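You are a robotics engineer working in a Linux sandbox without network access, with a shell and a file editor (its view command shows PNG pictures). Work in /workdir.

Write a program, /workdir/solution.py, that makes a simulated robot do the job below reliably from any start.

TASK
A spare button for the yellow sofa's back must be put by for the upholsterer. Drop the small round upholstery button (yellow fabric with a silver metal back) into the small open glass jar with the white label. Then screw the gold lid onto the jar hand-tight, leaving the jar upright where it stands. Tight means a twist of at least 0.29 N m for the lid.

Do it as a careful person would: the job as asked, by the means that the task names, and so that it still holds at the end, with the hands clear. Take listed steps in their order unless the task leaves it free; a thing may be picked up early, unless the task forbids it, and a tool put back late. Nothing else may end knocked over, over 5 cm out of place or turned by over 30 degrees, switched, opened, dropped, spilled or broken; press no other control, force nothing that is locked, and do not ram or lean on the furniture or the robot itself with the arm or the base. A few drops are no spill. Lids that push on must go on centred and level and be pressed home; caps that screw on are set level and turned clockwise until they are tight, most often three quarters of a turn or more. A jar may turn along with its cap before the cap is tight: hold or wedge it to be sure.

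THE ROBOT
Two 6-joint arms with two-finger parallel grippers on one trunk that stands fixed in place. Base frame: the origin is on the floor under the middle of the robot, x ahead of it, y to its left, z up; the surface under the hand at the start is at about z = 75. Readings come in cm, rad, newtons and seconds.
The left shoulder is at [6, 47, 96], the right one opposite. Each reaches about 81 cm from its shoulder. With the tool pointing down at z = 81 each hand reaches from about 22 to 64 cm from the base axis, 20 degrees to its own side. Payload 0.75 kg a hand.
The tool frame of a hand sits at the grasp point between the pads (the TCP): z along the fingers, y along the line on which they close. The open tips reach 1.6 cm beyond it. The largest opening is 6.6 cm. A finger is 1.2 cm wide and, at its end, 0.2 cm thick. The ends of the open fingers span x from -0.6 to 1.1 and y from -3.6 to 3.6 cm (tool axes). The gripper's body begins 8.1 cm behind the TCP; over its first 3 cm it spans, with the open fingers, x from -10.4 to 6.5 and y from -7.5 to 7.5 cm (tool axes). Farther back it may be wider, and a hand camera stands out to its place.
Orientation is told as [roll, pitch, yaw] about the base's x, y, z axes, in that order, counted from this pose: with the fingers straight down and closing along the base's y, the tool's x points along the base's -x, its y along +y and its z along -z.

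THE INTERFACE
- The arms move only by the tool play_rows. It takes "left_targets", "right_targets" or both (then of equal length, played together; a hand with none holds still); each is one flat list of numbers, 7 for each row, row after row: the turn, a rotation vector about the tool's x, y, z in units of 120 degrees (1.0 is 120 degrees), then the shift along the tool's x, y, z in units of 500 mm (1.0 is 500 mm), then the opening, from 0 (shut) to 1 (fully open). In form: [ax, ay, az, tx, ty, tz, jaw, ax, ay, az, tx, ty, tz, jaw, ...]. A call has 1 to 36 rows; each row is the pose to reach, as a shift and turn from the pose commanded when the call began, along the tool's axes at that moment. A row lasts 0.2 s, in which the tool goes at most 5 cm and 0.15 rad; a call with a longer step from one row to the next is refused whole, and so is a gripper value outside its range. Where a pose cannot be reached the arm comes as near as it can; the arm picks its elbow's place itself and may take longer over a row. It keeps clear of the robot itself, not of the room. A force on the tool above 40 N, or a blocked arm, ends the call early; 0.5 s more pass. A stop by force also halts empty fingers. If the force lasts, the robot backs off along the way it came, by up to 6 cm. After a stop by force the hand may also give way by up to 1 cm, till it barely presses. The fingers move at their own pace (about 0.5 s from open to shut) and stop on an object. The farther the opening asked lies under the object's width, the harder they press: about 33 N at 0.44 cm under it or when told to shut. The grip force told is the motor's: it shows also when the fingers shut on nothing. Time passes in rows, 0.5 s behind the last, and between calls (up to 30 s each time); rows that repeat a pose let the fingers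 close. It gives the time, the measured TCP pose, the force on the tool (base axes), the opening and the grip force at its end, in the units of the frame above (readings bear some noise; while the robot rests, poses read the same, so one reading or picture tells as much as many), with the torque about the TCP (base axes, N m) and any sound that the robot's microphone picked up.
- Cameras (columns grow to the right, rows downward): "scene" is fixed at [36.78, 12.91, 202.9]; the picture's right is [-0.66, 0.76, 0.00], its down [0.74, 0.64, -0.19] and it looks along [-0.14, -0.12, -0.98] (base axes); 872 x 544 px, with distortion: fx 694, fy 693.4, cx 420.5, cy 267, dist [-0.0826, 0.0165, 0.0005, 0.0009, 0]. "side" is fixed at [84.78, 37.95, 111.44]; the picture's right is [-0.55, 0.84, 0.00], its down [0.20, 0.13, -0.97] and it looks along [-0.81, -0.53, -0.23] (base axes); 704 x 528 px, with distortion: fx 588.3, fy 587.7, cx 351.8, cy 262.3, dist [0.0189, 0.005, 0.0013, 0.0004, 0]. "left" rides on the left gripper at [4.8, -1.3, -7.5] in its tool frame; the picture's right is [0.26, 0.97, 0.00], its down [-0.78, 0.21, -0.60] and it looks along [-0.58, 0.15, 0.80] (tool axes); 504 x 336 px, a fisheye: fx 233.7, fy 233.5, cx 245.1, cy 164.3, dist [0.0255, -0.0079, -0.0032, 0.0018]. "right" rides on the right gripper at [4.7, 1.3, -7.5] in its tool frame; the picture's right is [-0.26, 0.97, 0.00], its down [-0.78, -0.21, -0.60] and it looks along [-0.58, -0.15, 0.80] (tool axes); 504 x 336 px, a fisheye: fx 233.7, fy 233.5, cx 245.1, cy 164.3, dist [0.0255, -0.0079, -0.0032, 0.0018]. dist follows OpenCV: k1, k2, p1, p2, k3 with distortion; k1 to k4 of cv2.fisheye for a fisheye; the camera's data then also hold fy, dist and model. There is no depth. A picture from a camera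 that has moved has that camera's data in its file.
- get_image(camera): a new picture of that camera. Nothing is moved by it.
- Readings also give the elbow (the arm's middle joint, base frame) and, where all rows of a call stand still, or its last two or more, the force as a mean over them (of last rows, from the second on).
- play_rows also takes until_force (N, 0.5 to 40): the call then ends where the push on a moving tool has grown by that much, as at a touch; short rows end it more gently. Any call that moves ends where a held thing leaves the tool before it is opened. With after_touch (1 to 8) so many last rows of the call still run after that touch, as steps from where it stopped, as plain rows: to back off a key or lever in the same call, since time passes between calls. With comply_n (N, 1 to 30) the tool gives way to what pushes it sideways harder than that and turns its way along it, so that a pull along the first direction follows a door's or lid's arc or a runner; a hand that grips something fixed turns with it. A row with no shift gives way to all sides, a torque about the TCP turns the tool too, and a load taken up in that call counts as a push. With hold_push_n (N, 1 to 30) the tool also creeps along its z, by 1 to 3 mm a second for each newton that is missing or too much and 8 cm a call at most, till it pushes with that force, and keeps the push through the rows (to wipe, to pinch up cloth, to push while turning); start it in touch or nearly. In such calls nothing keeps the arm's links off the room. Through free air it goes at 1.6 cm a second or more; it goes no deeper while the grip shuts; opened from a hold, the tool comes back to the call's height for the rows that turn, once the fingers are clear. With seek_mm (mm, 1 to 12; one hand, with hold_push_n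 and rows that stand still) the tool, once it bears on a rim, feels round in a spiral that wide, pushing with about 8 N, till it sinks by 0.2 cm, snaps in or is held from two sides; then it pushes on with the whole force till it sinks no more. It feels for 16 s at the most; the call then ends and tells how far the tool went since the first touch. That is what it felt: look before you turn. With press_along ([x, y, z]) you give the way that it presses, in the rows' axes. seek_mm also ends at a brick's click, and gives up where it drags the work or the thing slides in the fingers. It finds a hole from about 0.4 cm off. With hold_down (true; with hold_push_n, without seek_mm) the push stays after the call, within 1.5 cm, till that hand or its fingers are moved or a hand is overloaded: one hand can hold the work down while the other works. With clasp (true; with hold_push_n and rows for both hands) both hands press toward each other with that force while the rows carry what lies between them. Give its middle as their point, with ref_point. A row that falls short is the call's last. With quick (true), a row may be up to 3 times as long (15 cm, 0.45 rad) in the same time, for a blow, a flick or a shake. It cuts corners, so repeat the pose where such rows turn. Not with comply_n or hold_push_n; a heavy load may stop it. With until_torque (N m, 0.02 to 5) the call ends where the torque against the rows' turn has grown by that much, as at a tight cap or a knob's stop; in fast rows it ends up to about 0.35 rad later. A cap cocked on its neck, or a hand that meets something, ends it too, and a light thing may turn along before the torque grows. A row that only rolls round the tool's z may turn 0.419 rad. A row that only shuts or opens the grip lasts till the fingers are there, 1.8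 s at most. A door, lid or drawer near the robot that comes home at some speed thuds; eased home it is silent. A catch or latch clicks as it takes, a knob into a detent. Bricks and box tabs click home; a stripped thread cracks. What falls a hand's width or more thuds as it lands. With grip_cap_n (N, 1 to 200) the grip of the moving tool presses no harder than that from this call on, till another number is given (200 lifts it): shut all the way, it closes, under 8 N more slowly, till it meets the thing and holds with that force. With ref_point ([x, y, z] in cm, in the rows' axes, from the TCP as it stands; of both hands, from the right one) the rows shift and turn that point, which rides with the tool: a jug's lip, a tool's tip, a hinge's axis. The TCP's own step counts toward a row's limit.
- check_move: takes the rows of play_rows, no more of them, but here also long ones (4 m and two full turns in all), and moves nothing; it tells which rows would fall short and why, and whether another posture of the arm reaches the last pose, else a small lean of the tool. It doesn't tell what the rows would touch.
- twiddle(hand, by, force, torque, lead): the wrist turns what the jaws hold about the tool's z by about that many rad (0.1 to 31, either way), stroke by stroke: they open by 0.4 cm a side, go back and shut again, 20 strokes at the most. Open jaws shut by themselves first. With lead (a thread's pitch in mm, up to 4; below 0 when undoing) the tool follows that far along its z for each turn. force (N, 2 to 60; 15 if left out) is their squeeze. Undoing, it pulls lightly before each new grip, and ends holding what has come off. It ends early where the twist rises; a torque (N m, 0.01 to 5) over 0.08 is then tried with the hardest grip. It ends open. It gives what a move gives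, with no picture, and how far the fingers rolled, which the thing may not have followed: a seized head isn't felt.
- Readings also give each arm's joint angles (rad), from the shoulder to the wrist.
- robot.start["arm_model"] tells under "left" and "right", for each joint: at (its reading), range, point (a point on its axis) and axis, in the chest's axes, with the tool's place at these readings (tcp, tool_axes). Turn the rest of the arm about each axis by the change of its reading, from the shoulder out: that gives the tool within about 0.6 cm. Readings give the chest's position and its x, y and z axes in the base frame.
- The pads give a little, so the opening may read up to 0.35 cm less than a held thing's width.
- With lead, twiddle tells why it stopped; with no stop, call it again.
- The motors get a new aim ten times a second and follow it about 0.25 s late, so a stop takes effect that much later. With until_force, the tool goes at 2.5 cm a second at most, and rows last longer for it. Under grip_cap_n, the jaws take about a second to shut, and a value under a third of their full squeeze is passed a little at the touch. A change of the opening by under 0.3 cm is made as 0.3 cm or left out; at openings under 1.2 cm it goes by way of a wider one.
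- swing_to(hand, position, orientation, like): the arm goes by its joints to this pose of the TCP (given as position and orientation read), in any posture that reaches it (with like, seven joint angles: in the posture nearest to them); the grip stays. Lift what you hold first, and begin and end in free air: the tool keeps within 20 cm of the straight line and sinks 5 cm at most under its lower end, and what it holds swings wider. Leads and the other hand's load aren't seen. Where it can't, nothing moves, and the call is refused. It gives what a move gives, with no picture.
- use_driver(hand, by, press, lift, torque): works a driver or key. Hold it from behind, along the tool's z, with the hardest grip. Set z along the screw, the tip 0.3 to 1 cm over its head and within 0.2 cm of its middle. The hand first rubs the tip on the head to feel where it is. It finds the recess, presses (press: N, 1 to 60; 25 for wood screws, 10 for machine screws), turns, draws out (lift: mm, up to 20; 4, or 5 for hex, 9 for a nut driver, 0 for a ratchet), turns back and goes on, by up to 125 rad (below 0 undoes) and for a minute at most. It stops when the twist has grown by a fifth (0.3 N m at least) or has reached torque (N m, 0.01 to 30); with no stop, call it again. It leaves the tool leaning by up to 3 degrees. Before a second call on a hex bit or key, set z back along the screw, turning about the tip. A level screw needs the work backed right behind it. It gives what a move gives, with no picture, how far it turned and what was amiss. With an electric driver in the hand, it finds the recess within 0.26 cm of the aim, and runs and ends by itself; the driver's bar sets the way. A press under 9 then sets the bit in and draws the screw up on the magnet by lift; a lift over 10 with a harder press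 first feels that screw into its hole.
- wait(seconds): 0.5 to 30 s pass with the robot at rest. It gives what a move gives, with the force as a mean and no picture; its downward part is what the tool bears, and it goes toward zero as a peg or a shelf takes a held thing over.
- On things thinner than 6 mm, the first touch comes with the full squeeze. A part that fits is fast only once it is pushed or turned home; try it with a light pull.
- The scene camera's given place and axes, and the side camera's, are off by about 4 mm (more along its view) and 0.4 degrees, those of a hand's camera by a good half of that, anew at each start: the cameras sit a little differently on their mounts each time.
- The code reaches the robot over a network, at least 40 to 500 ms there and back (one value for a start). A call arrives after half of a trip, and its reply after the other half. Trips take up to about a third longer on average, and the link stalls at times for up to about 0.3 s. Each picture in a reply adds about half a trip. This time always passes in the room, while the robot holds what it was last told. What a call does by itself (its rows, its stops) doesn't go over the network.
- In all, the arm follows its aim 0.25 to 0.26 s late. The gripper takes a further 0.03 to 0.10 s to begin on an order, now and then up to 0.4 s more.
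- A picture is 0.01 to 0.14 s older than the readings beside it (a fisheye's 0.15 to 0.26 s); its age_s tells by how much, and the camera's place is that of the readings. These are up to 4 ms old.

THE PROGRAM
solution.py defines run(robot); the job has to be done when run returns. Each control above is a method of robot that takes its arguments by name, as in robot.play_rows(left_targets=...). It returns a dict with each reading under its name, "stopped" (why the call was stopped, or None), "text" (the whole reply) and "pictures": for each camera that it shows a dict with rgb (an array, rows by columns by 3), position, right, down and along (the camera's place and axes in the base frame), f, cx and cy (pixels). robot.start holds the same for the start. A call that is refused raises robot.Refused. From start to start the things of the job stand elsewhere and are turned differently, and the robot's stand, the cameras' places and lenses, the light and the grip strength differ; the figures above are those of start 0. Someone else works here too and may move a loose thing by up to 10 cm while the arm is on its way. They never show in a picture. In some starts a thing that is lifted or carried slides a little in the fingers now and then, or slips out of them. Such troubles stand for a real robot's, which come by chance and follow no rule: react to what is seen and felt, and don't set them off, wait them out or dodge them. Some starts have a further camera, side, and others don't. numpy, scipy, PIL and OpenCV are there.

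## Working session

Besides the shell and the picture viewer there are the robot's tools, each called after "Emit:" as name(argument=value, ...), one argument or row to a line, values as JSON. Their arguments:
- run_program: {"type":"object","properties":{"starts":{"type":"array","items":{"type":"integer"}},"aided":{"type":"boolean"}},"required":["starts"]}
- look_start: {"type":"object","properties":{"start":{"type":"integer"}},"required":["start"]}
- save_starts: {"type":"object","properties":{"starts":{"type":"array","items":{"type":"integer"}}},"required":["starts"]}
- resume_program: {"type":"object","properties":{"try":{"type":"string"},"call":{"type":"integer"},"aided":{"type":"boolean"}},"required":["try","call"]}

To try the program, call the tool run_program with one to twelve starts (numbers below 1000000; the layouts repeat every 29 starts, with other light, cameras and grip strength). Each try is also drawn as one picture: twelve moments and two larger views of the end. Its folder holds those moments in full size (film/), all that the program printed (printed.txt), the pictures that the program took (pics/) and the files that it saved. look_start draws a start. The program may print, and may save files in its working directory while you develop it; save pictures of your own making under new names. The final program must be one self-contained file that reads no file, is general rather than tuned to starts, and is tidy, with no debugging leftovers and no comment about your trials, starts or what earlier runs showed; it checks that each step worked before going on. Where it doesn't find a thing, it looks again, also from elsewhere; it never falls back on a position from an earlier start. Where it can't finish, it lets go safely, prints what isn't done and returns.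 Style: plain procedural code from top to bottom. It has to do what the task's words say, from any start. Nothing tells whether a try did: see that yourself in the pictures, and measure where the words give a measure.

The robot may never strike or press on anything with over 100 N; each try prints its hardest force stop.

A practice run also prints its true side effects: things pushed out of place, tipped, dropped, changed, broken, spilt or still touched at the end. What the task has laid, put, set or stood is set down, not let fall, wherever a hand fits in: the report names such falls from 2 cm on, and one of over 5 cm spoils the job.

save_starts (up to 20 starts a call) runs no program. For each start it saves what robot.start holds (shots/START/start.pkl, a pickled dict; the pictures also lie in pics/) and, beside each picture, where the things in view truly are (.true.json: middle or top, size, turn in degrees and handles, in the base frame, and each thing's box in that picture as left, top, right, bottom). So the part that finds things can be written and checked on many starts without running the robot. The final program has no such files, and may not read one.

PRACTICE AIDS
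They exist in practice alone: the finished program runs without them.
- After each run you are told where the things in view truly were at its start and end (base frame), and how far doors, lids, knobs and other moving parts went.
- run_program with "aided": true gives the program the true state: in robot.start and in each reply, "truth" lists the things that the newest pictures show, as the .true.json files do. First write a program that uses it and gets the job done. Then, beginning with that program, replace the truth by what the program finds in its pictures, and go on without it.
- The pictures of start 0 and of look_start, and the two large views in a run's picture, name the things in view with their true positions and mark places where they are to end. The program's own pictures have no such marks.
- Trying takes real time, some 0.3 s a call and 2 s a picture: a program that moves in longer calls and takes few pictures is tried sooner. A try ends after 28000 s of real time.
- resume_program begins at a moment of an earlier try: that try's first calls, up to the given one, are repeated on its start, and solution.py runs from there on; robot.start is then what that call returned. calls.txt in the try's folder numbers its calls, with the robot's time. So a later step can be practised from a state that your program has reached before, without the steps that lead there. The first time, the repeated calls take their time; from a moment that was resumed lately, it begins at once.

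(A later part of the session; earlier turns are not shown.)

```bash
cd /workdir && cat src/30_cam.py src/40_plan.py
```

```text
# ----------------------------------------------------------------- cameras

def project(view, points):
    """Pixel columns and rows of points of the base frame."""
    x, y, z = np.moveaxis(((points - view["place"]) @ view["axes"]).astype(np.float32), -1, 0)
    k = [float(v) for v in view["dist"]]
    if view["model"] == "fisheye":
        r = np.hypot(x, y) + 1e-9
        a = np.arctan2(r, z)
        scale = a * (1 + a**2 * (k[0] + a**2 * (k[1] + a**2 * (k[2] + a**2 * k[3])))) / r
        u, v = x * scale, y * scale
    else:
        x, y = x / np.maximum(z, 1e-3), y / np.maximum(z, 1e-3)
        r2 = np.minimum(x * x + y * y, 2.0)
        scale = 1 + r2 * (k[0] + r2 * (k[1] + r2 * k[4]))
        u = x * scale + 2 * k[2] * x * y + k[3] * (r2 + 2 * x * x)
        v = y * scale + 2 * k[3] * x * y + k[2] * (r2 + 2 * y * y)
    return np.float32(view["cx"] + view["f"] * u), np.float32(view["cy"] + view["fy"] * v)


def sample(view, image, points):
    """The image's values at a table of points; NaN where nothing shows."""
    return cv2.remap(image, *project(view, points), cv2.INTER_LINEAR, borderValue=(np.nan,) * 4)


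def make_view(name, picture):
    """A picture with its camera's pose and three layers: yellowness, brightness, glare."""
    view = {"fy": picture["f"], "dist": np.zeros(5), "model": "radial", **picture}
    view["place"] = np.array(picture["position"], float)
    view["axes"] = np.array([picture["right"], picture["down"], picture["along"]], float).T
    rgb = picture["rgb"].astype(np.float32) + 8
    view["layers"] = np.dstack([np.log(rgb) @ np.float32([-0.5, 1.5, -1]), np.log(rgb.mean(axis=2)),
                                np.clip((rgb[..., :2].min(axis=2) - 235) / 15, 0, 1)])
    if name in HANDS:
        (read_tcp, read_tool), (tcp, tool) = read_pose(name), pose(name)
        view["place"] = tcp + tool @ ((view["place"] - read_tcp) @ read_tool + arms[name]["mount"])
        view["axes"] = tool @ read_tool.T @ view["axes"]
    return view


def look(robot, name):
    return make_view(name, robot.get_image(camera=name)["pictures"][name])


def calibrate_camera(hand, view):
    """Find the hand camera's true place from the outline of the open fingers; tells if it did."""
    tcp, tool = pose(hand)
    points, normals = [], []
    for side in (-1, 1):
        outline = (FINGER_OUTLINE + [0, readings[hand + "_grip_width"] / 2, 0]) * [1, side, 1] @ tool.T + tcp
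        for a, b in zip(outline, outline[1:]):
            points.append(np.linspace(a, b, 14)[1:-1])
            normals.append(side * unit(np.cross(points[-1] - view["place"], b - a)))
    points, normals, shift = np.vstack(points), np.vstack(normals), np.zeros(3)
    for gap, spread in ((0.25, 0.3), (0.06, 0.08)):
        grey = cv2.GaussianBlur(view["rgb"].mean(axis=2, dtype=np.float32), (0, 0), 12 * gap)

        def score(rows):
            outer, inner = (sample(view, grey, points + out * normals - rows[:, None]) for out in (gap, -gap))
            return np.nan_to_num(np.tanh((outer - inner) / 100)).mean(axis=1)

        shift, value = maximise(score, shift, spread, 400, 12)
    if value > 0.3:
        arms[hand]["mount"] += tool.T @ shift
    print('mount', hand, arms[hand]["mount"], value)  #dev
    return value > 0.3


# ---------------------------------------------------------- finding things

# Each thing shows round edges with yellow on one side. An edge is the outline of a thin
# hoop: radius, height over the thing's middle, half width, +1 if the yellow lies inside
# it or -1 if outside, how wide the yellow is, and the arc that shows (degrees from the
# side that faces the camera).
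EDGES = {
    "button": [(1.20, -0.10, 0.20, 1, 0.16, -180, 180), (1.08, 0.15, 0.0, -1, 0.16, -180, 180)],
    "ring": [(2.68, 0.0, 0.165, 1, 0.15, -180, 180), (2.68, 0.0, 0.165, -1, 0.15, -180, 180)],
    "lid": [(2.78, 0.65, 0.10, 1, 0.7, 75, 285), (2.83, -0.70, 0.05, 1, 0.7, -70, 70)],
    "lid from above": [(2.74, 0.69, 0.10, 1, 0.7, 80, 280), (2.79, 0.74, 0.0, -1, 0.7, -80, 80),
                       (2.89, -0.76, 0.0, 1, 0.7, -60, 60)],
    "lid from below": [(2.855, -0.75, 0.0, 1, 0.7, 75, 285), (2.66, -0.75, 0.0, 1, 0.7, -110, 110),
                       (2.82, 0.70, 0.05, 1, 0.7, -55, 55)],
}


def edge_points(view, kind, middles, axis, spacing):
    """For each middle, points along the edges and their normals away from the yellow; also its widths."""
    toward = view["place"] - middles
    front = unit(toward - np.outer(toward @ axis, axis))[:, None]
    side = np.cross(axis, front)
    points, normals, widths = [], [], []
    for radius, height, half, sign, width, first, last in EDGES[kind]:
        angle = np.arange(first + spacing / 2, last, spacing)[:, None] * DEG
        spoke = front * np.cos(angle) + side * np.sin(angle)
        hoop = middles[:, None] + height * axis + radius * spoke
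        normal = sign * np.sign(toward[0] @ axis) * unit(np.cross(hoop - view["place"], np.cross(axis, spoke)))
        points.append(hoop + half * np.sqrt(1 - 0.55 * (normal @ axis)**2)[..., None] * normal)
        normals.append(normal)
        widths.append(np.full_like(angle, width))
    return np.concatenate(points, axis=1), np.concatenate(normals, axis=1), np.vstack(widths)


def contrast(view, image, inside, outside):
    """How much yellower and how much brighter the inner points are; glare on the gold counts as yellow."""
    a, b = sample(view, image, inside), sample(view, image, outside)
    step = a - b
    glare = np.where(a[..., 2] > 0, a[..., 2] * step[..., 1], -np.inf)
    return np.nan_to_num(np.maximum(step[..., 0], glare)), np.nan_to_num(step[..., 1])


def search(view, kind, around, reach, avoid=()):
    """The best place of an upright thing within `reach` along x, y and z, and a score of up to 1."""
    grid = np.meshgrid(*(np.arange(-r, r + 0.1, 0.25) for r in reach))
    middles = around + np.stack(grid, axis=-1).reshape(-1, 3)
    for place in avoid:
        middles = middles[np.linalg.norm((middles - place)[:, :2], axis=1) > 4]
    image = cv2.GaussianBlur(view["layers"], (0, 0), max(0.5, 0.08 * view["f"] / np.linalg.norm(around - view["place"])))
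    gap = 0.6 if kind == "lid" else 0.35
    for spacing, keep in ((45, 400), (10, 1)):
        scores = []
        for part in np.array_split(middles, len(middles) // 10000 + 1):
            points, normals, widths = edge_points(view, kind, part, UP, spacing)
            steps = contrast(view, image, points - np.minimum(gap, widths) * normals, points + gap * normals)[0]
            if kind in ("ring", "button"):
                steps = 2 * np.minimum(*np.split(steps, 2, axis=1))
            scores.append(np.clip(steps / 0.25, -0.3, 1).mean(axis=1))
        scores = np.concatenate(scores)
        middles = middles[np.argsort(-scores)[:keep]]
    return middles[0], scores.max()


def fit(view, kind, middle):
    """A thing's middle and axis by its colour, from a near guess; also the share of its edges that show."""
    axis = UP
    for gap, share in ((0.2, 1.0), (0.1, 0.3), (0.06, 0.1)):
        distance = np.linalg.norm(middle - view["place"])
        gap = max(gap, 1.2 * distance / view["f"])
        image = cv2.GaussianBlur(view["layers"], (0, 0), 0.6 * gap * view["f"] / distance)
        points, normals, widths = edge_points(view, kind, middle[None], axis, 4)
        pairs = [points[0] - middle + out * normals[0] for out in (-np.minimum(gap, widths), gap)]
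        along = unit(middle - view["place"])
        across = unit(np.cross(along, axis))
        shifts = np.array([across, np.cross(along, across), along * 0.3 * distance / EDGES[kind][0][0]]) * 0.3 * share
        tilts = np.array([across, np.cross(axis, across)]) * 0.04 * share**0.5

        def steps(rows):
            rot = np.swapaxes(turn(rows[:, 3:] @ tilts), 1, 2)
            yellow, light = contrast(view, image, *[p @ rot + (middle + rows[:, :3] @ shifts)[:, None] for p in pairs])
            return np.maximum(yellow, -0.05) + 0.15 * np.tanh(np.abs(light) / 0.5)

        def score(rows):
            return np.tanh(steps(rows) / 0.4).mean(axis=1) - 0.001 * (rows**2).sum(axis=1)

        best = maximise(score, np.zeros(5), 1.0, 400, 12)[0]
        seen = (steps(best[None]) > 0.07).mean()
        middle, axis = middle + best[:3] @ shifts, turn(best[3:] @ tilts) @ axis
    return middle, axis, seen


def sharpen(view, kind, middle, axis):
    """Pull a fitted thing onto the steepest changes of colour; also gives how well they agree."""
    rgb = cv2.GaussianBlur(view["rgb"].astype(np.float32), (0, 0), 0.5)
    across = np.linspace(-0.3, 0.3, 41)
    for window in np.geomspace(0.14, 0.05, 20):
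        points, normals = (table[0] for table in edge_points(view, kind, middle[None], axis, 4)[:2])
        inner, outer = (sample(view, rgb, points[:, None] + (across + out)[:, None] * normals[:, None])
                        for out in (-0.04, 0.04))
        change = np.nan_to_num(np.linalg.norm(outer - inner, axis=-1)) + 0.01
        pull = change**4 * np.exp(-0.5 * (across / window)**2)
        pull /= pull.sum(axis=1, keepdims=True)
        miss = pull @ across
        trust = np.tanh((pull * change).sum(axis=1) / 25)**2 / (1 + (2 * miss / window)**2)
        slopes = np.c_[normals, np.cross(points - middle, normals)]
        step = np.linalg.solve(slopes.T * trust @ slopes + 0.01 * np.eye(6), slopes.T * trust @ miss)
        middle, axis = middle + step[:3], turn(step[3:] - (step[3:] @ axis) * axis) @ axis
    yellow = contrast(view, view["layers"], points[None] - 0.1 * normals, points[None] + 0.1 * normals)[0]
    return middle, axis, np.mean(trust + np.tanh(yellow / 0.4)) / 2


def measure(view, kind, middle, least=0.55):
    """A thing's middle and axis in a close picture, from a near guess."""
    guess = middle  #dev
    middle, axis, seen = fit(view, kind, middle)
    ray = middle - view["place"]
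    agree = 0  #dev
    if kind != "button":
        middle, axis, agree = max((sharpen(view, kind, middle + 0.04 * k * ray, axis) for k in range(-2, 3)),
                                  key=lambda found: found[2])
    if kind == "ring":
        # Its shading makes the ring look a little flatter than it is.
        axis = unit(axis + 0.05 * (unit(ray) @ axis) * unit(ray))
    print('spot', kind, middle, 'd', middle - guess, 'tilt', axis[:2] / DEG, 'seen %.2f agree %.2f' % (seen, agree))  #dev
    if seen < least or axis[2] < np.cos(25 * DEG):
        raise Trouble(f"the {kind} does not show where it should")
    return middle, axis


# ---------------------------------------------------------------- planning

def grip_place(kind, middle, axes):
    """Where the TCP goes to pinch a thing, with the fingertips just over its underside."""
    outward = axes[:, 2] * FLAT
    height = TABLE - HEIGHT[kind] + (0.2 if kind == "lid" else 0.1) + 0.7 * np.linalg.norm(outward)
    return middle + (0.6 if kind == "lid" else 0.8) * outward + height * UP - axes @ TIPS


def drop_place(jar, axes):
    return jar + (JAR_TOP - HEIGHT["ring"] + 0.3) * UP - axes @ TIPS


def hold_place(jar, axes, short):
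    """Where the TCP goes to pinch the jar's body, with the tips `short` of its middle."""
    return jar - 3.2 * UP - short * unit(axes[:, 2] * FLAT) - axes @ TIPS


def backed_off(place, axes, height):
    """A place on the way in, so much higher up, from which the hand camera sees the goal."""
    back = UP - 2 * axes[:, 2]
    return place + height * back / back[2]


def overhead(place, axes):
    return backed_off(place, axes, 6.0) * FLAT + TRAVEL * UP


def approach_cost(hand, place, axes, jar):
    stops = (place, backed_off(place, axes, 6.0), overhead(place, axes))
    return max(awkwardness(hand, stop, axes, jar) for stop in stops)


def best_azimuth(hand, lean, middle, place_of, jar):
    """The cost and tool axes of the easiest side from which to come in at this lean."""
    options = []
    for offset in np.arange(-120, 121, 15) * DEG:
        axes = leaning(bearing(hand, middle) + offset, lean)
        options.append((approach_cost(hand, place_of(axes), axes, jar) + 0.3 * offset**2, axes))
    return min(options, key=lambda option: option[0])


def plan_button(button, jar):
    """The hand for the button, with its axes for picking and for dropping."""
    options = []
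    for hand in HANDS:
        for lean in np.array([5, 15, 25, 35, 45]) * DEG:
            pick_cost, pick = best_azimuth(hand, lean, button, lambda axes: grip_place("button", button, axes), jar)
            drop_cost, drop = best_azimuth(hand, lean, jar, lambda axes: drop_place(jar, axes), None)
            options.append((pick_cost + drop_cost + 8 * (lean - 15 * DEG)**2, hand, pick, drop))
    plan_button.cost = min(o[0] for o in options)  #dev
    return min(options, key=lambda option: option[0])[1:]


def plan_lid(lid, jar):
    """Which hand turns and which holds, and how both lean so that they stay apart."""
    turner, holder = sorted(HANDS, key=lambda hand: np.linalg.norm(lid - shoulder(hand)))
    holds = bearing(holder, jar) + np.arange(-90, 91, 5) * DEG
    hold_costs = [approach_cost(holder, hold_place(jar, axes, 0.0), axes, None)
                  for axes in (leaning(azimuth, HOLD_LEAN) for azimuth in holds)]
    turns = bearing(turner, jar) + np.arange(-90, 91, 10) * DEG
    options = []
    for lean in np.arange(25, 56, 5) * DEG:
        pick_cost, pick = best_azimuth(turner, lean, lid, lambda axes: grip_place("lid", lid, axes), jar)
        costs = np.array([awkwardness(turner, grip_place("lid", jar + 3.0 * UP, axes), axes)
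                          for axes in (leaning(azimuth, lean) for azimuth in turns)])
        for middle in turns[3:-3]:
            within = np.abs(turns - middle) < STROKE / 2 + DEG
            for hold, hold_cost in zip(holds, hold_costs):
                crowding = max(0.0, 125 - np.arccos(np.cos(turns[within] - hold).max()) / DEG)
                cost = pick_cost + costs[within].max() + hold_cost + 0.1 * crowding**2 + 10 * lean**2
                options.append((cost, pick, leaning(middle + STROKE / 2, lean), leaning(hold, HOLD_LEAN)))
    plan_lid.cost = min(o[0] for o in options)  #dev
    return (turner, holder, *min(options, key=lambda option: option[0])[1:])
```

```bash
cd /workdir && cat src/50_task.py
```

```text
# ------------------------------------------------------- looking and moving

def withdraw(robot, hand):
    """Back out the way in and rise over everything."""
    place, axes = pose(hand)
    if place[2] < TRAVEL - 2:
        back = backed_off(place, axes, min(6.0, TRAVEL - place[2])), axes
        follow(robot, hand, line((place, axes), back, 1.5) + line(back, (back[0] * FLAT + TRAVEL * UP, axes)))


def park(robot, hand):
    withdraw(robot, hand)
    swing(robot, hand, np.array(PARK[hand]), TOOL_DOWN)


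def relax(robot, hand):
    """Take the strain out of the joints, so that the hand neither creeps nor springs away."""
    low, high = arms[hand]["band"]
    arms[hand]["lead"] = low + (high - low) * [0.5, 0.65, 0.5, 0.5, 0.5, 0.5]
    follow(robot, hand, [pose(hand)], push=np.zeros(3))


def locate(robot, kind):
    """Where a thing lies on the table: by the scene camera, else by the hands' cameras from above."""
    for camera, lookout in [("scene", None)] + LOOKOUTS:
        if lookout:
            swing(robot, camera, np.array(lookout), TOOL_DOWN)
        place, score = search(look(robot, camera), kind, np.array([39.0, 0.0, HEIGHT[kind]]), (20, 38, 0))
        print('locate', kind, camera, place, score)  #dev
        if lookout:
            park(robot, camera)
        if score > LEAST_SCORE[kind]:
            return place
    raise Trouble(f"the {kind} is nowhere to be seen")


def sighted(hand, offset):
    """Each sighting under these joint offsets: x, y, height over where it should be, and tilt."""
    rows = []
    for kind, angles, middle, axis in arms[hand]["sightings"]:
        tcp, tool, _ = forward(hand, angles + offset)
        rows.append([*(tcp + tool @ middle - HEIGHT[kind] * UP), *(tool @ axis)[:2]])
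    return np.array(rows)


def learn_offsets(hand, kind, middle, axis):
    """Fit the joints' offsets so that all things seen stand upright, at their height and in one place.

    Gives the newly seen middle as it lies under these offsets.
    """
    arm = arms[hand]
    tcp, tool = pose(hand)
    arm["sightings"].append((kind, joints(hand) - arm["offset"], (middle - tcp) @ tool, axis @ tool))
    stayed = np.linalg.norm(np.diff(sighted(hand, arm["offset"])[:, :2], axis=0), axis=1) < 2.0

    def misfit(offset):
        rows = sighted(hand, offset)
        wander = np.diff(rows[:, :2], axis=0)[stayed]
        return np.r_[wander.ravel() / 0.15, rows[:, 2] / 0.2, rows[:, 3:].ravel() / DEG, offset / OFFSET_SPREAD]

    arm["offset"] = least_squares(misfit, arm["offset"], loss="soft_l1", x_scale=DEG, xtol=1e-3).x
    print('offset', hand, arm["offset"] / DEG, 'res', sighted(hand, arm["offset"])[-1, 2:] / [1, DEG, DEG])  #dev
    return sighted(hand, arm["offset"])[-1, :3] + HEIGHT[kind] * UP


def see(robot, hand, kind, guess):
    """Where the hand's camera finds a thing that stands on the table."""
    view = look(robot, hand)
    middle = search(view, kind, guess, (3.5, 3.5, 1.5))[0]
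    if kind == "lid":
        middle, axis = measure(view, "lid from above", fit(view, kind, middle)[0], 0.5)
    else:
        middle, axis = measure(view, kind, middle)
    if np.linalg.norm(middle - guess) > 4:
        raise Trouble(f"the {kind} is not where it was seen")
    return middle if kind == "button" or arms[hand]["load"] else learn_offsets(hand, kind, middle, axis)


def home_in(robot, hand, kind, middle, axes, stops):
    """Come nearer stop by stop, looking at each until the thing stays where it was seen."""
    for offset, steady in stops:
        for _ in range(4):
            move(robot, hand, middle + offset, axes, within=0.6, tries=2)
            before, middle = middle, see(robot, hand, kind, middle)
            if np.linalg.norm(middle - before) < steady:
                break
        else:
            raise Trouble(f"the {kind} does not stay in one place")
    return middle


def survey_jar(robot, hand, jar, axes):
    """Look into the jar's mouth along the fingers; gives the middle of its ring."""
    offset = -8.0 * axes[:, 2]
    swing(robot, hand, (jar + offset) * FLAT + TRAVEL * UP, axes)
    return home_in(robot, hand, "ring", jar, axes, [(offset, 1.0)])


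def pick_up(robot, hand, kind, middle, axes):
    """Pinch a thing that lies on the table and lift it."""
    offset = grip_place(kind, np.zeros(3), axes)
    withdraw(robot, hand)
    swing(robot, hand, overhead(middle + offset, axes), axes)
    stops = [(backed_off(offset, axes, height), steady) for height, steady in ((6.0, 1.5), (3.0, 0.25))]
    middle = home_in(robot, hand, kind, middle, axes, stops)
    descend(robot, hand, middle + offset + 1.7 * UP, axes, 0.2)
    descend(robot, hand, middle + offset, axes, 0.2)
    found = measure(look(robot, hand), "lid from above" if kind == "lid" else kind, middle, 0.4)[0]
    if np.linalg.norm(found - middle) > 0.7:
        raise Trouble(f"the {kind} is not between the fingers")
    set_jaws(robot, hand, 0.0, grip_cap_n=SQUEEZE[kind])
    arms[hand]["load"] = kind, *pose(hand)
    move(robot, hand, pose(hand)[0] + 2.0 * UP, pose(hand)[1], step=1.0)
    withdraw(robot, hand)


# -------------------------------------------------------------- the button

def button_lies_in(robot, jar):
    """Whether the scene camera shows the button on the jar's floor."""
    score = search(look(robot, "scene"), "button", jar * FLAT + (TABLE + 1.0) * UP, (2.0, 2.0, 0))[1]
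    print('in jar', score)  #dev
    return score > 0.5


def drop_button(robot):
    jar = locate(robot, "ring")
    button = locate(robot, "button")
    if np.linalg.norm((button - jar)[:2]) < JAR_RADIUS - 0.7:
        return
    hand, pick, drop = plan_button(button, jar)
    ring = survey_jar(robot, hand, jar, drop)
    pick_up(robot, hand, "button", button, pick)
    offset = drop_place(np.zeros(3), drop)
    ring = survey_jar(robot, hand, ring, drop)
    ring = home_in(robot, hand, "ring", ring, drop, [(offset + 1.5 * UP, 0.4)])
    descend(robot, hand, ring + offset, drop, 0.2)
    arms[hand]["load"] = None
    set_jaws(robot, hand, readings[hand + "_grip_width"] + 0.8)
    move(robot, hand, ring + offset + 3 * UP, drop)
    set_jaws(robot, hand, OPENING)
    park(robot, hand)
    if not button_lies_in(robot, jar):
        raise Trouble("the button does not show in the jar")


# --------------------------------------------------------- holding the jar

def stand_by_jar(robot, hand, jar, axes):
    """Bring the open fingers before the jar's body; gives the middle of its ring."""
    jar = survey_jar(robot, hand, jar, turn(20 * DEG * axes[:, 1]) @ axes)
    stops = [(hold_place(np.zeros(3), axes, short), steady) for short, steady in ((6.0, 1.0), (3.2, 0.3))]
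    return home_in(robot, hand, "ring", jar, axes, stops)


def pinch_jar(robot, hand, jar, axes):
    """The jar is a little wider than the jaws open: pinch it as near its middle as the tips get."""
    for _ in range(4):
        jar = see(robot, hand, "ring", jar)
        move(robot, hand, hold_place(jar, axes, 2.4), axes, within=0.15, step=0.5, tries=3)
        move(robot, hand, hold_place(jar, axes, 1.5), axes, step=0.3)
        move(robot, hand, hold_place(jar, axes, 0.5), axes, step=0.2)
        jar = see(robot, hand, "ring", jar)
        miss = (pose(hand)[0] - hold_place(jar, pose(hand)[1], 0.8)) * FLAT
        print('pinch miss', miss @ axes)  #dev
        if np.linalg.norm(miss) < 0.45:
            set_jaws(robot, hand, 0.0, grip_cap_n=SQUEEZE["jar"])
            relax(robot, hand)
            if holds(hand, "jar"):
                return jar
            set_jaws(robot, hand, OPENING)
    raise Trouble("the jar could not be held")


def deepen_pinch(robot, hand, axes):
    """The jar creeps toward the fingertips: while the other hand steadies it, push the fingers on again."""
    place, outward = pose(hand)[0], unit(axes[:, 2] * FLAT)
    short = np.sqrt(JAR_RADIUS**2 - (readings[hand + "_grip_width"] / 2 + 0.06)**2)
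    held = holds(hand, "jar")
    set_jaws(robot, hand, OPENING)
    if not held:
        pinch_jar(robot, hand, place - hold_place(np.zeros(3), axes, short), axes)
        return
    goal = place + max(0.2, short - 0.5) * outward, axes
    follow(robot, hand, line(pose(hand), goal, 0.1) + [goal] * 3, push=2.5 * outward)
    set_jaws(robot, hand, 0.0)
    relax(robot, hand)


def release_jar(robot, hand):
    set_jaws(robot, hand, OPENING)
    place, axes = pose(hand)
    move(robot, hand, place - 4.0 * unit(axes[:, 2] * FLAT), axes, step=0.4)


# ----------------------------------------------------------------- the lid

def seat_lid(robot, turner, holder, ring, level, axes):
    """Centre the lid over the jar's neck by the holder's camera and set it on.

    `ring` is the ring as the holder sees it; `level` is where the turner's TCP would
    be with the lid's middle on that of the ring. Gives the turner's axes.
    """
    swing(robot, turner, level * FLAT + TRAVEL * UP, axes)
    away = unit(pose(holder)[1][:, 2] * FLAT)
    for nudge in (0.0, 0.0, 0.15, -0.15, 0.3, -0.3):
        estimates = []
        for height in (4.8, 4.0, 3.4):
            descend(robot, turner, level + height * UP, axes, 0.15)
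            view, place = look(robot, holder), pose(turner)[0]
            ring = measure(view, "ring", ring)[0]
            lid = search(view, "lid from below", ring + place - level, (1.5, 1.5, 1.0))[0]
            lid, axis = measure(view, "lid from below", lid)
            print('hover', height, lid - ring, _rel())  #dev
            estimates.append(place - (lid - ring))
            level = np.mean(estimates[-2:], axis=0)
            if axis[2] < np.cos(2.5 * DEG) and height > 3.5:
                axes = turn(np.cross(axis, UP)) @ axes
                estimates.clear()
        descend(robot, turner, level + nudge * away + 2.7 * UP, axes, 0.1)
        move(robot, turner, level + nudge * away + 1.7 * UP, axes, step=0.15)
        follow(robot, turner, [pose(turner)] * 3, push=-3.0 * UP)
        print('!seat', pose(turner)[0] - level, _rel())  #dev
        if pose(turner)[0][2] - level[2] < 1.8:
            arms[turner]["load"] = None
            return axes
    raise Trouble("the lid does not go onto the jar's neck")


def see_lid_on_jar(robot, hand, guess):
    """The lid's middle by the hand's camera; a finding far from the guess must show twice."""
    for _ in range(3):
        before, guess = guess, measure(look(robot, hand), "lid from above", guess, 0.4)[0]
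        if np.linalg.norm(guess - before) < 0.7:
            return guess
    raise Trouble("the lid does not show on the jar")


def release_lid(robot, hand):
    relax(robot, hand)
    set_jaws(robot, hand, OPENING)
    move(robot, hand, pose(hand)[0] + 2.2 * UP, pose(hand)[1], step=1.0)


def regrip_lid(robot, hand, lid, axes):
    """Let go of the lid, swing back and take it anew; gives its middle."""
    offset = grip_place("lid", np.zeros(3), axes)
    for _ in range(3):
        release_lid(robot, hand)
        move(robot, hand, lid + backed_off(offset, axes, 2.5), axes)
        lid = see_lid_on_jar(robot, hand, lid)
        descend(robot, hand, lid + offset + 1.6 * UP, axes, 0.25)
        descend(robot, hand, lid + offset, axes, 0.2)
        set_jaws(robot, hand, 0.0)
        if holds(hand, "lid") and np.linalg.norm(pose(hand)[0] - lid - offset) < 0.6:
            return lid
    raise Trouble("the lid could not be gripped again")


def is_tight(twists):
    """Whether the lid has stopped dead, or has gone on resisting while the fingers slipped round it."""
    return twists[-1] > 0.62 or sum(twist > 0.33 for twist in twists[-8:]) >= 5


def screw_lid(robot, turner, holder, axes, first, hold):
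    """Turn the lid clockwise, stroke by stroke, until it is tight; gives its middle."""
    lid = see_lid_on_jar(robot, turner, pose(turner)[0] - grip_place("lid", np.zeros(3), first))
    free_strokes, twists = [], []
    for stroke in range(9):
        if stroke:
            lid, axes = regrip_lid(robot, turner, lid, first), first
        follow(robot, turner, [pose(turner)] * 2, push=PRESS)
        deepen_pinch(robot, holder, hold)
        (place, tool), width = pose(turner), readings[holder + "_grip_width"]
        # The arm's own friction shows in the torque: the first, free strokes tell how much.
        drag = np.median(free_strokes[:3], axis=0) if free_strokes else np.full(STROKE_STEPS, 0.25)
        torques = []
        for step in range(STROKE_STEPS):
            turns = turn(np.outer(step + np.array([0.5, 1.0, 1.0]), -UP * STROKE / STROKE_STEPS))
            stopped = follow(robot, turner, [(lid + rot @ (place - lid), rot @ axes) for rot in turns], push=PRESS)
            torques.append(readings[turner + "_torque"][2])
            twists.append(torques[-1] - drag[step])
            print('X', stroke, step, _turned(), _jar(), torques[-1], round(twists[-1], 2), readings[holder + "_grip_width"])  #dev
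            if stopped or is_tight(twists) or readings[holder + "_grip_width"] < width - 0.15:
                break
        else:
            free_strokes.append(torques)
        lid = pose(turner)[0] + pose(turner)[1] @ tool.T @ (lid - place)
        print('stroke', width, readings[holder + "_grip_width"], _turned())  #dev
        if is_tight(twists):
            print('!tight', stroke, _turned(), np.array(twists[-6:]))  #dev
            if len(twists) * STROKE / STROKE_STEPS < np.pi:
                raise Trouble("the lid jams before it is down")
            return lid
    raise Trouble("the lid does not come tight")


def close_jar(robot):
    jar, lid = locate(robot, "ring"), locate(robot, "lid")
    turner, holder, pick, first, hold = plan_lid(lid, jar)
    ring = stand_by_jar(robot, holder, jar, hold)
    jar = survey_jar(robot, turner, jar, turn(-STROKE * UP) @ first)
    survey_jar(robot, turner, jar, first)
    survey = len(arms[turner]["sightings"]) - 1
    pick_up(robot, turner, "lid", lid, pick)
    jar = sighted(turner, arms[turner]["offset"])[survey, :3] + HEIGHT["ring"] * UP
    held = pinch_jar(robot, holder, ring, hold)
    axes = seat_lid(robot, turner, holder, held, grip_place("lid", jar + held - ring, first), first)
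    progress["lid is on"] = True
    lid = screw_lid(robot, turner, holder, axes, first, hold)
    relax(robot, turner)
    follow(robot, turner, [pose(turner)] * 2, push=PRESS)
    release_jar(robot, holder)
    release_lid(robot, turner)
    move(robot, turner, backed_off(grip_place("lid", lid, first), first, 3.0), first)
    view = look(robot, turner)
    lid, axis = measure(view, "lid from above", search(view, "lid from above", lid, (2.0, 2.0, 0.5))[0], 0.4)
    print('!end', lid, axis[:2] / DEG)  #dev
    if axis[2] < np.cos(8 * DEG) or abs(lid[2] - HEIGHT["ring"] - 1.2) > 0.8:
        raise Trouble("the closed jar does not stand as it should")


# ----------------------------------------------------------------- the job

def clear_hands(robot):
    """Put back what is carried, let go of what stands on the table and park both arms."""
    for hand in HANDS:
        if holds(hand, "jar"):
            release_jar(robot, hand)
    for hand in sorted(HANDS, key=lambda hand: arms[hand]["load"] is not None):
        if arms[hand]["load"]:
            _, place, axes = arms[hand]["load"]
            move(robot, hand, pose(hand)[0] * FLAT + TRAVEL * UP, pose(hand)[1], step=1.0)
            swing(robot, hand, place * FLAT + TRAVEL * UP, axes)
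            descend(robot, hand, place, axes, 0.5)
            arms[hand]["load"] = None
        set_jaws(robot, hand, OPENING)
        park(robot, hand)


def run(robot):
    set_up_arms(robot.start)
    progress.clear()
    for hand in HANDS:
        calibrate_camera(hand, make_view(hand, robot.start["pictures"][hand]))
    steps = [(drop_button, "the button is not in the jar"), (close_jar, "the lid is not screwed on tight")]
    for _ in range(8):
        try:
            clear_hands(robot)
            if not steps or progress:
                break
            steps[0][0](robot)
            steps.pop(0)
        except Trouble as trouble:
            print("!Trouble:", trouble)
    for _, lack in steps:
        print("Not done:", lack)
```

```bash
cd /workdir && cat dev/wrap.py sm.py jm.py show.py res.py && ls runs | tail -30 && cat dev/lib.py
```

```text
# ======== dev wrapper ========
import pickle as _pk, io as _io, contextlib as _cl, traceback as _tb
_LOG=[]; _TRUTH={}
def _rel():
    return np.array(_TRUTH['lid']['centre'])-[*_TRUTH['button jar']['centre'][:2],82.8] if _TRUTH and not _T0.update(a=_TRUTH['lid']['yaw']-_TRUTH['button jar']['yaw']) else ''
_T0={}
def _turned(): return (_T0.setdefault('a',_TRUTH['lid']['yaw']-_TRUTH['button jar']['yaw'])-_TRUTH['lid']['yaw']+_TRUTH['button jar']['yaw'])%360 if _TRUTH else 0
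def _jar(): return _TRUTH['button jar']['yaw'] if _TRUTH else 0
class _Rob:
    def __init__(s,r): s.r=r; s.start=r.start; s.Refused=r.Refused; s.n=0; s.keep('start',{},r.start)
    def keep(s,name,kw,rep):
        for t in rep.get('truth',[]): _TRUTH[t['name']]=t
        import copy
        _LOG.append((name,kw,dict(rep),{k:v for k,v in readings.items() if k not in('pictures','truth','text')},{h:{k:copy.deepcopy(v) for k,v in a.items() if k in('offset','sightings','mount','aim','band','lead','jaw')} for h,a in arms.items()}))
    def __getattr__(s,name):
        def f(**kw):
            rep=getattr(s.r,name)(**kw); s.n+=1; s.keep(name,kw,rep)
            tr=' '.join(f"{k[:1] if k!='button jar' else 'j'}{_TRUTH[k]['centre']}y{_TRUTH[k].get('yaw')}t{_TRUTH[k].get('tilt')}" for k in('upholstery button','button jar','lid') if k in _TRUTH).replace(', ',' ')
            if name=='get_image': print(f'  #{s.n} pic',kw['camera'])
            else:
                h='left' if 'left_targets' in kw else 'right'
                ex=[l for l in rep['text'].split('\n') if not l.startswith(('left_','right_','chest','t:')) and 'joints allow' not in l and not l.startswith('stops so far')]
                if h+'_position' in rep: print(f"  #{s.n} t{rep['t']:.0f} {h[0]}{len(kw.get(h+'_targets',[]))//7} p{rep[h+'_position']} F{rep[h+'_force']} T{rep[h+'_torque']} w{rep[h+'_grip_width']} g{rep[h+'_gripper_force']:.0f}".replace(', ',' '),tr if tr!=getattr(_Rob,'last','') else '',*ex); _Rob.last=tr
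            return rep
        return f
_run=run
def run(robot):
    np.set_printoptions(suppress=True,linewidth=200,precision=2)
    buf=_io.StringIO()
    try:
        with _cl.redirect_stdout(buf): _run(_Rob(robot))
    except Exception: buf.write(_tb.format_exc()+'!EXC '+_tb.format_exc().split('\n')[-2])
    open('out.txt','w').write(buf.getvalue()); _pk.dump(_LOG,open('log.pkl','wb'))
    print('\n'.join(l for l in buf.getvalue().split('\n') if l[:1] in('!','N','D'))[-700:])
import sys,re,glob,numpy as np
for pat in sys.argv[1:]:
  for d in sorted(glob.glob(f'/workdir/runs/{pat}*'),key=lambda d:(d.split('_')[0],int(d.split('start')[1]))):
    L=open(d+'/out.txt').read().split('\n'); X=np.array([l.split()[1:] for l in L if l.startswith('X ')],float)
    o=d.split('/')[-1]+' '
    if len(X):
        fr=X[:30]; o+='free tw %.2f/%.2f '%(fr[:,5].min(),fr[:,5].max())+'w '+' '.join('%d>%d'%tuple(round(100*float(x)-600) for x in l.split()[1:3]) for l in L if l.startswith('stroke'))
        o+=' | '+' '.join('%d:%d'%(r[2]-200 if r[2] else r[0],100*r[5]) for r in X[31:])+' jar%d'%((X[0,3]-X[-1,3]+180)%360-180)
    sc={}
    for l in L:
        m=re.match(r'spot (.*?) \[.*seen (\S+) agree (\S+)',l)
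        if m: sc.setdefault(m[1].split()[-1][:2],[]).append(float(m[2]))
        m=re.match(r'locate (\w+) .* (\S+)$',l)
        if m: sc.setdefault(m[1][:1].upper(),[]).append(float(m[2]))
        if l.startswith('in jar'): sc.setdefault('J',[]).append(float(l.split()[-1]))
    print(o,'|',' '.join('%s%d'%(k,100*min(v)) for k,v in sc.items()),'pinch',sum(l.startswith('pinch') for l in L))
import sys,pickle,numpy as np
# calls at which a thing moved
L=pickle.load(open(f'/workdir/runs/{sys.argv[1]}/log.pkl','rb')); nm={'j':'button jar','u':'upholstery button','l':'lid'}[sys.argv[2] if len(sys.argv)>2 else 'j']; p=None
for i,(name,kw,r,rd,ar) in enumerate(L):
    for t in r.get('truth',[]):
        if t['name']==nm:
            c=np.array(t['centre'])
            if p is None or np.linalg.norm(c-p)>0.35: print(i,'L' if 'left_targets' in kw else 'R' if 'right_targets' in kw else name,c,t['yaw'],t['tilt'],r.get('left_grip_width'),r.get('right_grip_width'),end=' | '); p=c
print()
import re,sys
# compact view of out.txt: show.py run first last [flags]
run=sys.argv[1]; a=int(sys.argv[2]) if len(sys.argv)>2 else 0; b=int(sys.argv[3]) if len(sys.argv)>3 else 9999; fl=sys.argv[4] if len(sys.argv)>4 else ''
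n=0; last={}; out=[]
for l in open(f'/workdir/runs/{run}/out.txt').read().split('\n'):
    m=re.match(r'  #(\d+)',l)
    if m: n=int(m[1])
    def f(m):
        same=last.get(m[1])==m[0]; last[m[1]]=m[0]; return '' if same else m[0]
    l=re.sub(r' ([ujl])\[[^]]*\]y\S*',f,l)
    if 'T' not in fl: l=re.sub(r' T\[\S+ \S+ (\S+)\]',r' T\1',l)
    l=re.sub(r'F\[(\S+) (\S+) (\S+)\]',lambda m:'F%.0f,%.0f,%.0f'%tuple(map(float,m.groups())),l)
    l=re.sub(r' t\d+ ',' ',l); l=re.sub(r'\s+',' ',l).replace('[ ','[').replace(' ]',']').replace('.0t','t').strip()
    l=re.sub(r' w6\.(6|59|58|57) g[01]','',l); l=re.sub(r'\(the readings are from.*?measured one','',l)
    if not a<=n<=b: continue
    if l.startswith('lag'):
        if 'l' in fl: out[-1]+=' '+l
        elif 'm' in fl: out[-1]+=' m'+l.split('miss ')[1]
    elif l.startswith('spot') and 'pic' in out[-1][:12]: out[-1]+=l[4:]
    elif not l.startswith('! ') or 'the' in l: out.append(l)
print('\n'.join(o[:330] for o in out))
# res.py run call devfile : builds solution.py that restores the arm state after that call and runs step(robot)
import pickle,sys,base64,os
run,n,f=sys.argv[1],int(sys.argv[2]),sys.argv[3]
L=pickle.load(open(f'/workdir/runs/{run}/log.pkl','rb'))
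st={k:v for k,v in L[0][2].items() if k not in('pictures','truth','text')}
blob=base64.b64encode(pickle.dumps((st,L[n+1][3],L[n+1][4]))).decode()
open('/workdir/dev/_r.py','w').write(open(f).read()+f'''
def run(robot):
    import pickle,base64
    st,rd,ar=pickle.loads(base64.b64decode("{blob}"))
    set_up_arms(st); readings.update(rd)
    for h in ar: arms[h].update(ar[h])
    step(robot)
''')
os.system('/workdir/mk.sh dev/_r.py')
013_start3
013_start6
013_start8
014_start0
014_start1
014_start15
014_start2
014_start3
014_start6
015_start11
015_start15
015_start3
016_start11
017_start1
017_start16
017_start20
017_start6
017_start8
018_start1
019_start1
020_start1
020_start6
021_start0
021_start2
021_start3
021_start4
021_start5
021_start7
021_start8
021_start9
import glob,pickle,json,time,sys
for _f in sorted(glob.glob('/workdir/src/*.py')): exec(open(_f).read(),globals())
np.set_printoptions(suppress=True,linewidth=200,precision=2)
def load(s):
    d=pickle.load(open(f'/workdir/shots/{s}/start.pkl','rb')); T={}
    for f in glob.glob(f'/workdir/shots/{s}/pics/*.true.json'):
        for t in json.load(open(f))['things']: T[t['name']]=t
    return d,T
def old_views(run):
    L=pickle.load(open(f'/workdir/runs/{run}/log.pkl','rb')); set_up_arms(L[0][1]); out=[];T={}
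    for t,r in L:
        T.update({x['name']:x for x in r['truth']})
        if t.startswith('pic'):
            readings.update(r['S']); n=t.split()[1]; v=make_view(n,r['pictures'][n]); v['name']=n; v['tag']=t; v['T']=dict(T); v['tcp']=read_pose(n) if n in HANDS else None; out.append(v)
    return out
def views(run):
    L=pickle.load(open(f'/workdir/runs/{run}/log.pkl','rb')); set_up_arms(L[0][2]); out={};T={}
    for i,(name,kw,r,rd,ar) in enumerate(L):
        T.update({x['name']:x for x in r.get('truth',[])})
        if name=='get_image':
            readings.update(rd); n=kw['camera']
            for h in ar: arms[h].update(ar[h])
            v=make_view(n,r['pictures'][n]); v['name']=n; v['T']=dict(T); v['tcp']=pose(n) if n in HANDS else None; v['rd']=rd; v['ar']=ar; out[i]=v
    return out
def draw(v,items,K=3,size=420):
    im=cv2.resize(v['rgb'][...,::-1],None,fx=K,fy=K,interpolation=cv2.INTER_CUBIC); U=[]
    for e,m,a in items:
        p=edge_points(v,e,np.array(m,float)[None],a,8)[0]; u=np.stack(project(v,p),-1)[0]; U.append(u)
        for x in u: cv2.circle(im,tuple(int(round(t)) for t in (x+.5)*K-.5),1,(255,0,0),-1)
    U=np.vstack(U)*K; c=(U.min(0)+U.max(0))/2; w=(U.max(0)-U.min(0)).max()*1.25
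    return cv2.resize(cv2.getRectSubPix(im,(int(w),int(w)),tuple(map(float,c))),(size,size),interpolation=cv2.INTER_AREA if w>size else cv2.INTER_LINEAR)
def sheet(ims,cols,out='/workdir/v/a.png'):
    ims=list(ims)
    while len(ims)%cols: ims.append(np.zeros_like(ims[0]))
    cv2.imwrite(out,np.vstack([np.hstack(ims[i:i+cols]) for i in range(0,len(ims),cols)]))
NAME={'lid':'lid','ring':'button jar','button':'upholstery button'}
```

```bash
cd /workdir && python3 show.py 021_start9 0 140 | cut -c1-260 | head -150
```

```text
mount left [0.46 -0.09 -0.39] 0.81123
mount right [-0.16 0.19 0.21] 0.7694449
#1 l1 p[28.37 5.98 105.94] F2,-4,3 T0.01 u[30.4 -2.2 75.8]y75t0 j[45.7 -8.4 79.6]y-80t0 l[35.0 -17.0 75.7]y-90t0
#2 l15 p[29.98 42.1 103.29] F13,-4,6 T0.0
#3 r1 p[30.01 -18.81 112.22] F2,2,4 T0.0
#4 r10 p[29.94 -42.06 103.36] F13,2,6 T-0.04
#5 pic scene
locate ring scene [46. -8.5 82.8] 0.9972657
#6 pic scene
locate button scene [30.75 -2.25 75.5] 1.0
#7 r15 p[44.46 -9.91 92.3] F-14,-14,-1 T-0.05
#8 r3 p[44.28 -9.75 90.38] F3,5,6 T0.04
#9 pic right ring [45.38 -8.09 83.33] d [-0.12 -0.09 0.28] tilt [1.43 -3.36] seen 0.95 agree 0.57
offset right [-0. 0.24 0.39 -2.96 0.47 -1.01] res [0. 0.17 -0.37]
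#10 r3 p[43.81 -9.94 92.13] F-0,-1,-9 T-0.01
#11 r7 p[29.79 -2.17 92.9] F10,18,0 T0.08
#12 r6 p[29.88 -2.31 83.44] F2,4,7 T0.04
#13 pic right button [30.61 -2.68 75.58] d [0.11 0.07 -0.42] tilt [-0.7 1.4] seen 1.00 agree 0.00
#14 r4 p[30.14 -2.29 80.45] F1,5,6 T0.07
#15 pic right button [30.46 -2.67 75.62] d [0.35 0.51 -0.95] tilt [0.46 1.6] seen 0.98 agree 0.00
#16 r4 p[30.45 -1.92 79.6] F-8,-15,5 T0.04
#17 r3 p[30.3 -1.68 79.25] F3,5,5 T0.08
#18 r4 p[30.16 -1.91 78.16] F-0,-1,6 T0.04
#19 r3 p[30.33 -1.85 77.61] F-8,-14,5 T-0.06
#20 pic right button [30.36 -2.63 75.58] d [-0.1 0.05 -0.04] tilt [-0.5 1.53] seen 0.98 agree 0.00
#21 r1 p[30.51 -1.7 77.74] F-6,-10,4 T0.11 w2.37 g6 u[30.6 -2.3 75.8]y75t0
#22 r5 p[30.43 -1.77 79.64] F4,6,1 T-0.04 w0.0 g13 u[30.6 -2.3 75.8]y76t0 stopped in row 4 (right hand): the held thing left the tool; the commanded pose is now the measured one
!Trouble: the button is not in the fingers
#23 l1 p[29.81 42.28 103.25] F-2,-0,-1 T-0.01
#24 l1 p[29.9 42.15 102.81] F-10,4,-8 T-0.07
#25 r1 p[30.35 -1.75 79.63] F-0,2,1 T0.03
#26 r8 p[29.59 -2.87 92.94] F-3,-2,-10 T-0.01
#27 r16 p[29.78 -40.79 103.46] F12,3,4 T0.03
#28 pic scene
locate ring scene [46. -8.5 82.8] 0.99879825
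#29 pic scene
locate button scene [30.75 -2.25 75.5] 1.0
#30 r15 p[43.91 -8.75 93.03] F-14,-13,-3 T0.02
#31 r3 p[44.05 -8.77 91.13] F4,4,7 T0.05
#32 pic right ring [45.88 -9.26 82.74] d [0.13 -0.01 -0.31] tilt [-0.54 0.86] seen 0.95 agree 0.58
offset right [-0. 0.24 0.35 -2.54 0.41 -0.41] res [-0.03 -0.22 0.38]
#33 r7 p[29.91 -2.39 92.31] F10,18,-0 T0.01
#34 r6 p[29.91 -2.32 83.43] F2,6,6 T0.04
#35 pic right button [30.69 -2.6 75.57] d [-0.06 -0.1 0.07] tilt [-0.72 0.73] seen 1.00 agree 0.00
#36 r4 p[30.25 -2.19 80.42] F1,6,6 T0.02
#37 pic right button [30.63 -2.56 75.53] d [0.44 0.54 -1.04] tilt [-0.73 -0.9] seen 1.00 agree 0.00
#38 r4 p[30.61 -1.5 79.83] F-7,-15,5 T-0.02
#39 r4 p[30.33 -1.7 79.34] F2,5,6 T0.06
#40 r3 p[30.65 -1.79 79.12] F-8,-16,4 T0.04
#41 r4 p[30.54 -1.95 77.98] F1,1,6 T0.08
#42 r3 p[30.43 -1.7 77.51] F3,2,4 T0.09
#43 r3 p[30.41 -1.67 77.52] F-10,-16,4 T0.03
#44 r3 p[30.58 -1.66 77.42] F2,6,4 T-0.06
#45 pic right button [30.5 -2.59 75.59] d [-0.13 -0.03 0.06] tilt [-0.36 1.07] seen 0.96 agree 0.00
#46 r1 p[30.63 -1.83 77.3] F-1,-2,4 T0.0 w2.44 g6 u[30.7 -2.4 75.8]y75t0
#47 r5 p[30.66 -2.0 79.02] F1,1,-10 T-0.01 w2.43 g6 u[30.8 -2.5 77.6]y75t0
#48 r9 p[29.7 -2.99 92.8] F2,4,3 T0.01 w0.0 g4 u[26.4 -4.5 75.8]y164t0 heard: thud stopped in row 9 (right hand): the held thing left the tool; the commanded pose is now the measured one
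!Trouble: the button is not in the fingers
#49 l1 p[30.18 42.06 102.84] F-1,1,-1 T-0.05
#50 l1 p[30.0 42.09 102.82] F14,-2,6 T0.01
#51 r1 p[29.7 -2.99 92.77] F3,8,2 T0.01
#52 r16 p[29.94 -41.08 103.32] F12,3,4 T-0.01
#53 pic scene
locate ring scene [46. -8.5 82.8] 1.0
#54 pic scene
locate button scene [26.5 -4.5 75.5] 1.0
#55 r15 p[43.99 -9.09 92.84] F-14,-14,-2 T-0.08
#56 r3 p[44.1 -8.86 91.17] F1,2,7 T0.07
#57 pic right ring [45.78 -9.14 82.78] d [0.03 0.11 -0.02] tilt [-0.57 0.74] seen 0.96 agree 0.57
offset right [-0. 0.24 0.34 -2.2 0.35 -0.28] res [-0.01 -0.36 0.45]
#58 r20 p[27.03 -4.19 92.43] F13,19,-3 T-0.09
#59 r6 p[27.04 -3.97 83.45] F2,4,6 T0.14
#60 pic right button [26.52 -4.94 75.21] d [-0.23 0.06 -0.54] tilt [1.81 -1.66] seen 1.00 agree 0.00
#61 r4 p[26.53 -4.3 80.21] F4,5,6 T0.14
#62 pic right button [26.47 -4.97 75.36] d [-0.55 0.46 -1.1] tilt [-0.08 -0.15] seen 1.00 agree 0.00
#63 r4 p[26.1 -4.14 79.34] F4,5,4 T0.2
#64 r3 p[25.99 -4.11 79.01] F2,4,6 T0.18
#65 r4 p[26.0 -4.21 77.91] F-1,-2,5 T0.21
#66 r3 p[26.15 -4.07 77.42] F-2,-1,5 T0.15
#67 r3 p[26.1 -4.15 77.38] F-10,-14,3 T-0.19
#68 pic right button [26.39 -4.92 75.34] d [-0.08 0.05 -0.02] tilt [2.67 -1.37] seen 1.00 agree 0.00
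#69 r1 p[26.13 -4.15 77.35] F-0,-1,3 T0.04 w2.47 g6 u[26.3 -4.7 75.9]y164t1
#70 r5 p[26.3 -4.15 79.22] F-1,-1,-9 T-0.15 w2.47 g5 u[26.4 -4.7 77.7]y164t0
#71 r9 p[27.18 -4.8 92.66] F-2,-2,-10 T-0.1 w2.47 g6 u[27.4 -5.3 91.1]y164t0
#72 r20 p[44.0 -9.61 92.77] F-9,-7,1 T0.04 w2.47 g5 u[44.0 -9.9 91.2]y54t2
#73 r3 p[44.03 -9.79 91.05] F4,4,6 T0.06 w2.47 g5 u[44.1 -10.1 89.5]y54t1
#74 pic right ring [50.93 -6.32 79.67] d [1.73 0.7 -2.37] tilt [-8.85 -7.34] seen 1.00 agree 0.45
!Trouble: the ring is not where it was seen
#75 l1 p[29.81 42.07 102.93] F4,-2,-1 T-0.04 u[44.0 -10.1 89.5]y54t2
#76 l1 p[29.97 42.03 102.99] F-12,3,-9 T-0.02 u[44.0 -10.1 89.4]y54t2
#77 r4 p[43.83 -10.02 92.48] F-2,-1,-10 T0.02 w2.47 g6 u[43.9 -10.3 90.9]y54t2
#78 r20 p[30.94 -5.38 92.53] F-2,-2,0 T0.02 w0.03 g0 u[32.5 -7.4 75.6]y98t145 heard: thud stopped in row 15 (right hand): the held thing left the tool; the commanded pose is now the measured one
!Trouble: the button is not in the fingers
#79 l1 p[30.09 41.99 103.08] F-1,0,-2 T-0.04
#80 l1 p[29.84 41.85 102.93] F13,-4,7 T0.0
#81 r1 p[30.94 -5.42 92.54] F-0,1,1 T0.07
#82 r22 p[29.83 -41.3 103.54] F14,4,4 T0.04
#83 pic scene
locate ring scene [46. -8.5 82.8] 0.99786144
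#84 pic scene
locate button scene [55.75 23.75 75.5] 0.41176352
#85 l13 p[26.68 11.99 98.35] F-7,14,-3 T0.04
#86 pic left
locate button left [33.75 -14. 75.5] 0.377367
#87 l13 p[29.88 41.9 103.2] F13,-3,4 T0.02
#88 r13 p[26.62 -11.44 98.61] F-8,-14,-3 T0.01
#89 pic right
locate button right [55. -26.5 75.5] 0.37109047
#90 r13 p[29.99 -40.99 103.37] F13,4,4 T-0.05
!Trouble: the button is nowhere to be seen
#91 l1 p[29.73 41.99 103.11] F11,-3,-0 T0.04
#92 l1 p[29.92 42.05 102.96] F-10,2,-7 T0.01
#93 r1 p[29.87 -41.09 103.26] F12,3,3 T-0.03
#94 r1 p[29.89 -41.27 103.15] F-11,-4,-8 T0.03
#95 pic scene
locate ring scene [46. -8.5 82.8] 0.9980221
#96 pic scene
locate button scene [55.75 23.75 75.5] 0.40935972
#97 l13 p[26.81 11.86 98.16] F-8,14,-3 T-0.02
#98 pic left
locate button left [33.75 -14. 75.5] 0.37780917
#99 l13 p[29.95 41.97 103.08] F13,-3,4 T0.03
#100 r13 p[26.46 -11.26 98.43] F-8,-14,-3 T0.05
#101 pic right
locate button right [55. -26.5 75.5] 0.37965986
#102 r13 p[30.07 -41.03 103.41] F13,4,4 T-0.05
!Trouble: the button is nowhere to be seen
#103 l1 p[29.8 42.06 102.98] F8,-3,1 T0.04
#104 l1 p[30.0 42.11 102.84] F-11,4,-5 T-0.05
#105 r1 p[29.93 -41.09 103.38] F12,2,3 T-0.04
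#106 r1 p[30.08 -41.23 103.15] F-12,-4,-6 T0.05
#107 pic scene
locate ring scene [46. -8.5 82.8] 0.9989289
#108 pic scene
locate button scene [55.75 23.75 75.5] 0.4196812
#109 l13 p[26.71 11.73 98.15] F-8,14,-4 T0.0
#110 pic left
locate button left [33.75 -14. 75.5] 0.3669397
#111 l13 p[29.98 41.79 103.22] F13,-4,4 T0.05
#112 r13 p[26.43 -11.37 98.51] F-8,-14,-3 T0.03
#113 pic right
locate button right [55. -26.75 75.5] 0.35452738
#114 r13 p[29.85 -40.99 103.4] F13,4,4 T-0.08
!Trouble: the button is nowhere to be seen
#115 l1 p[29.8 41.91 103.14] F10,-4,0 T0.04
#116 l1 p[30.11 41.96 102.91] F-11,2,-5 T-0.01
#117 r1 p[29.79 -41.1 103.32] F12,3,2 T-0.04
#118 r1 p[30.09 -41.19 103.28] F-13,-3,-7 T0.01
#119 pic scene
locate ring scene [46. -8.5 82.8] 0.9991048
```

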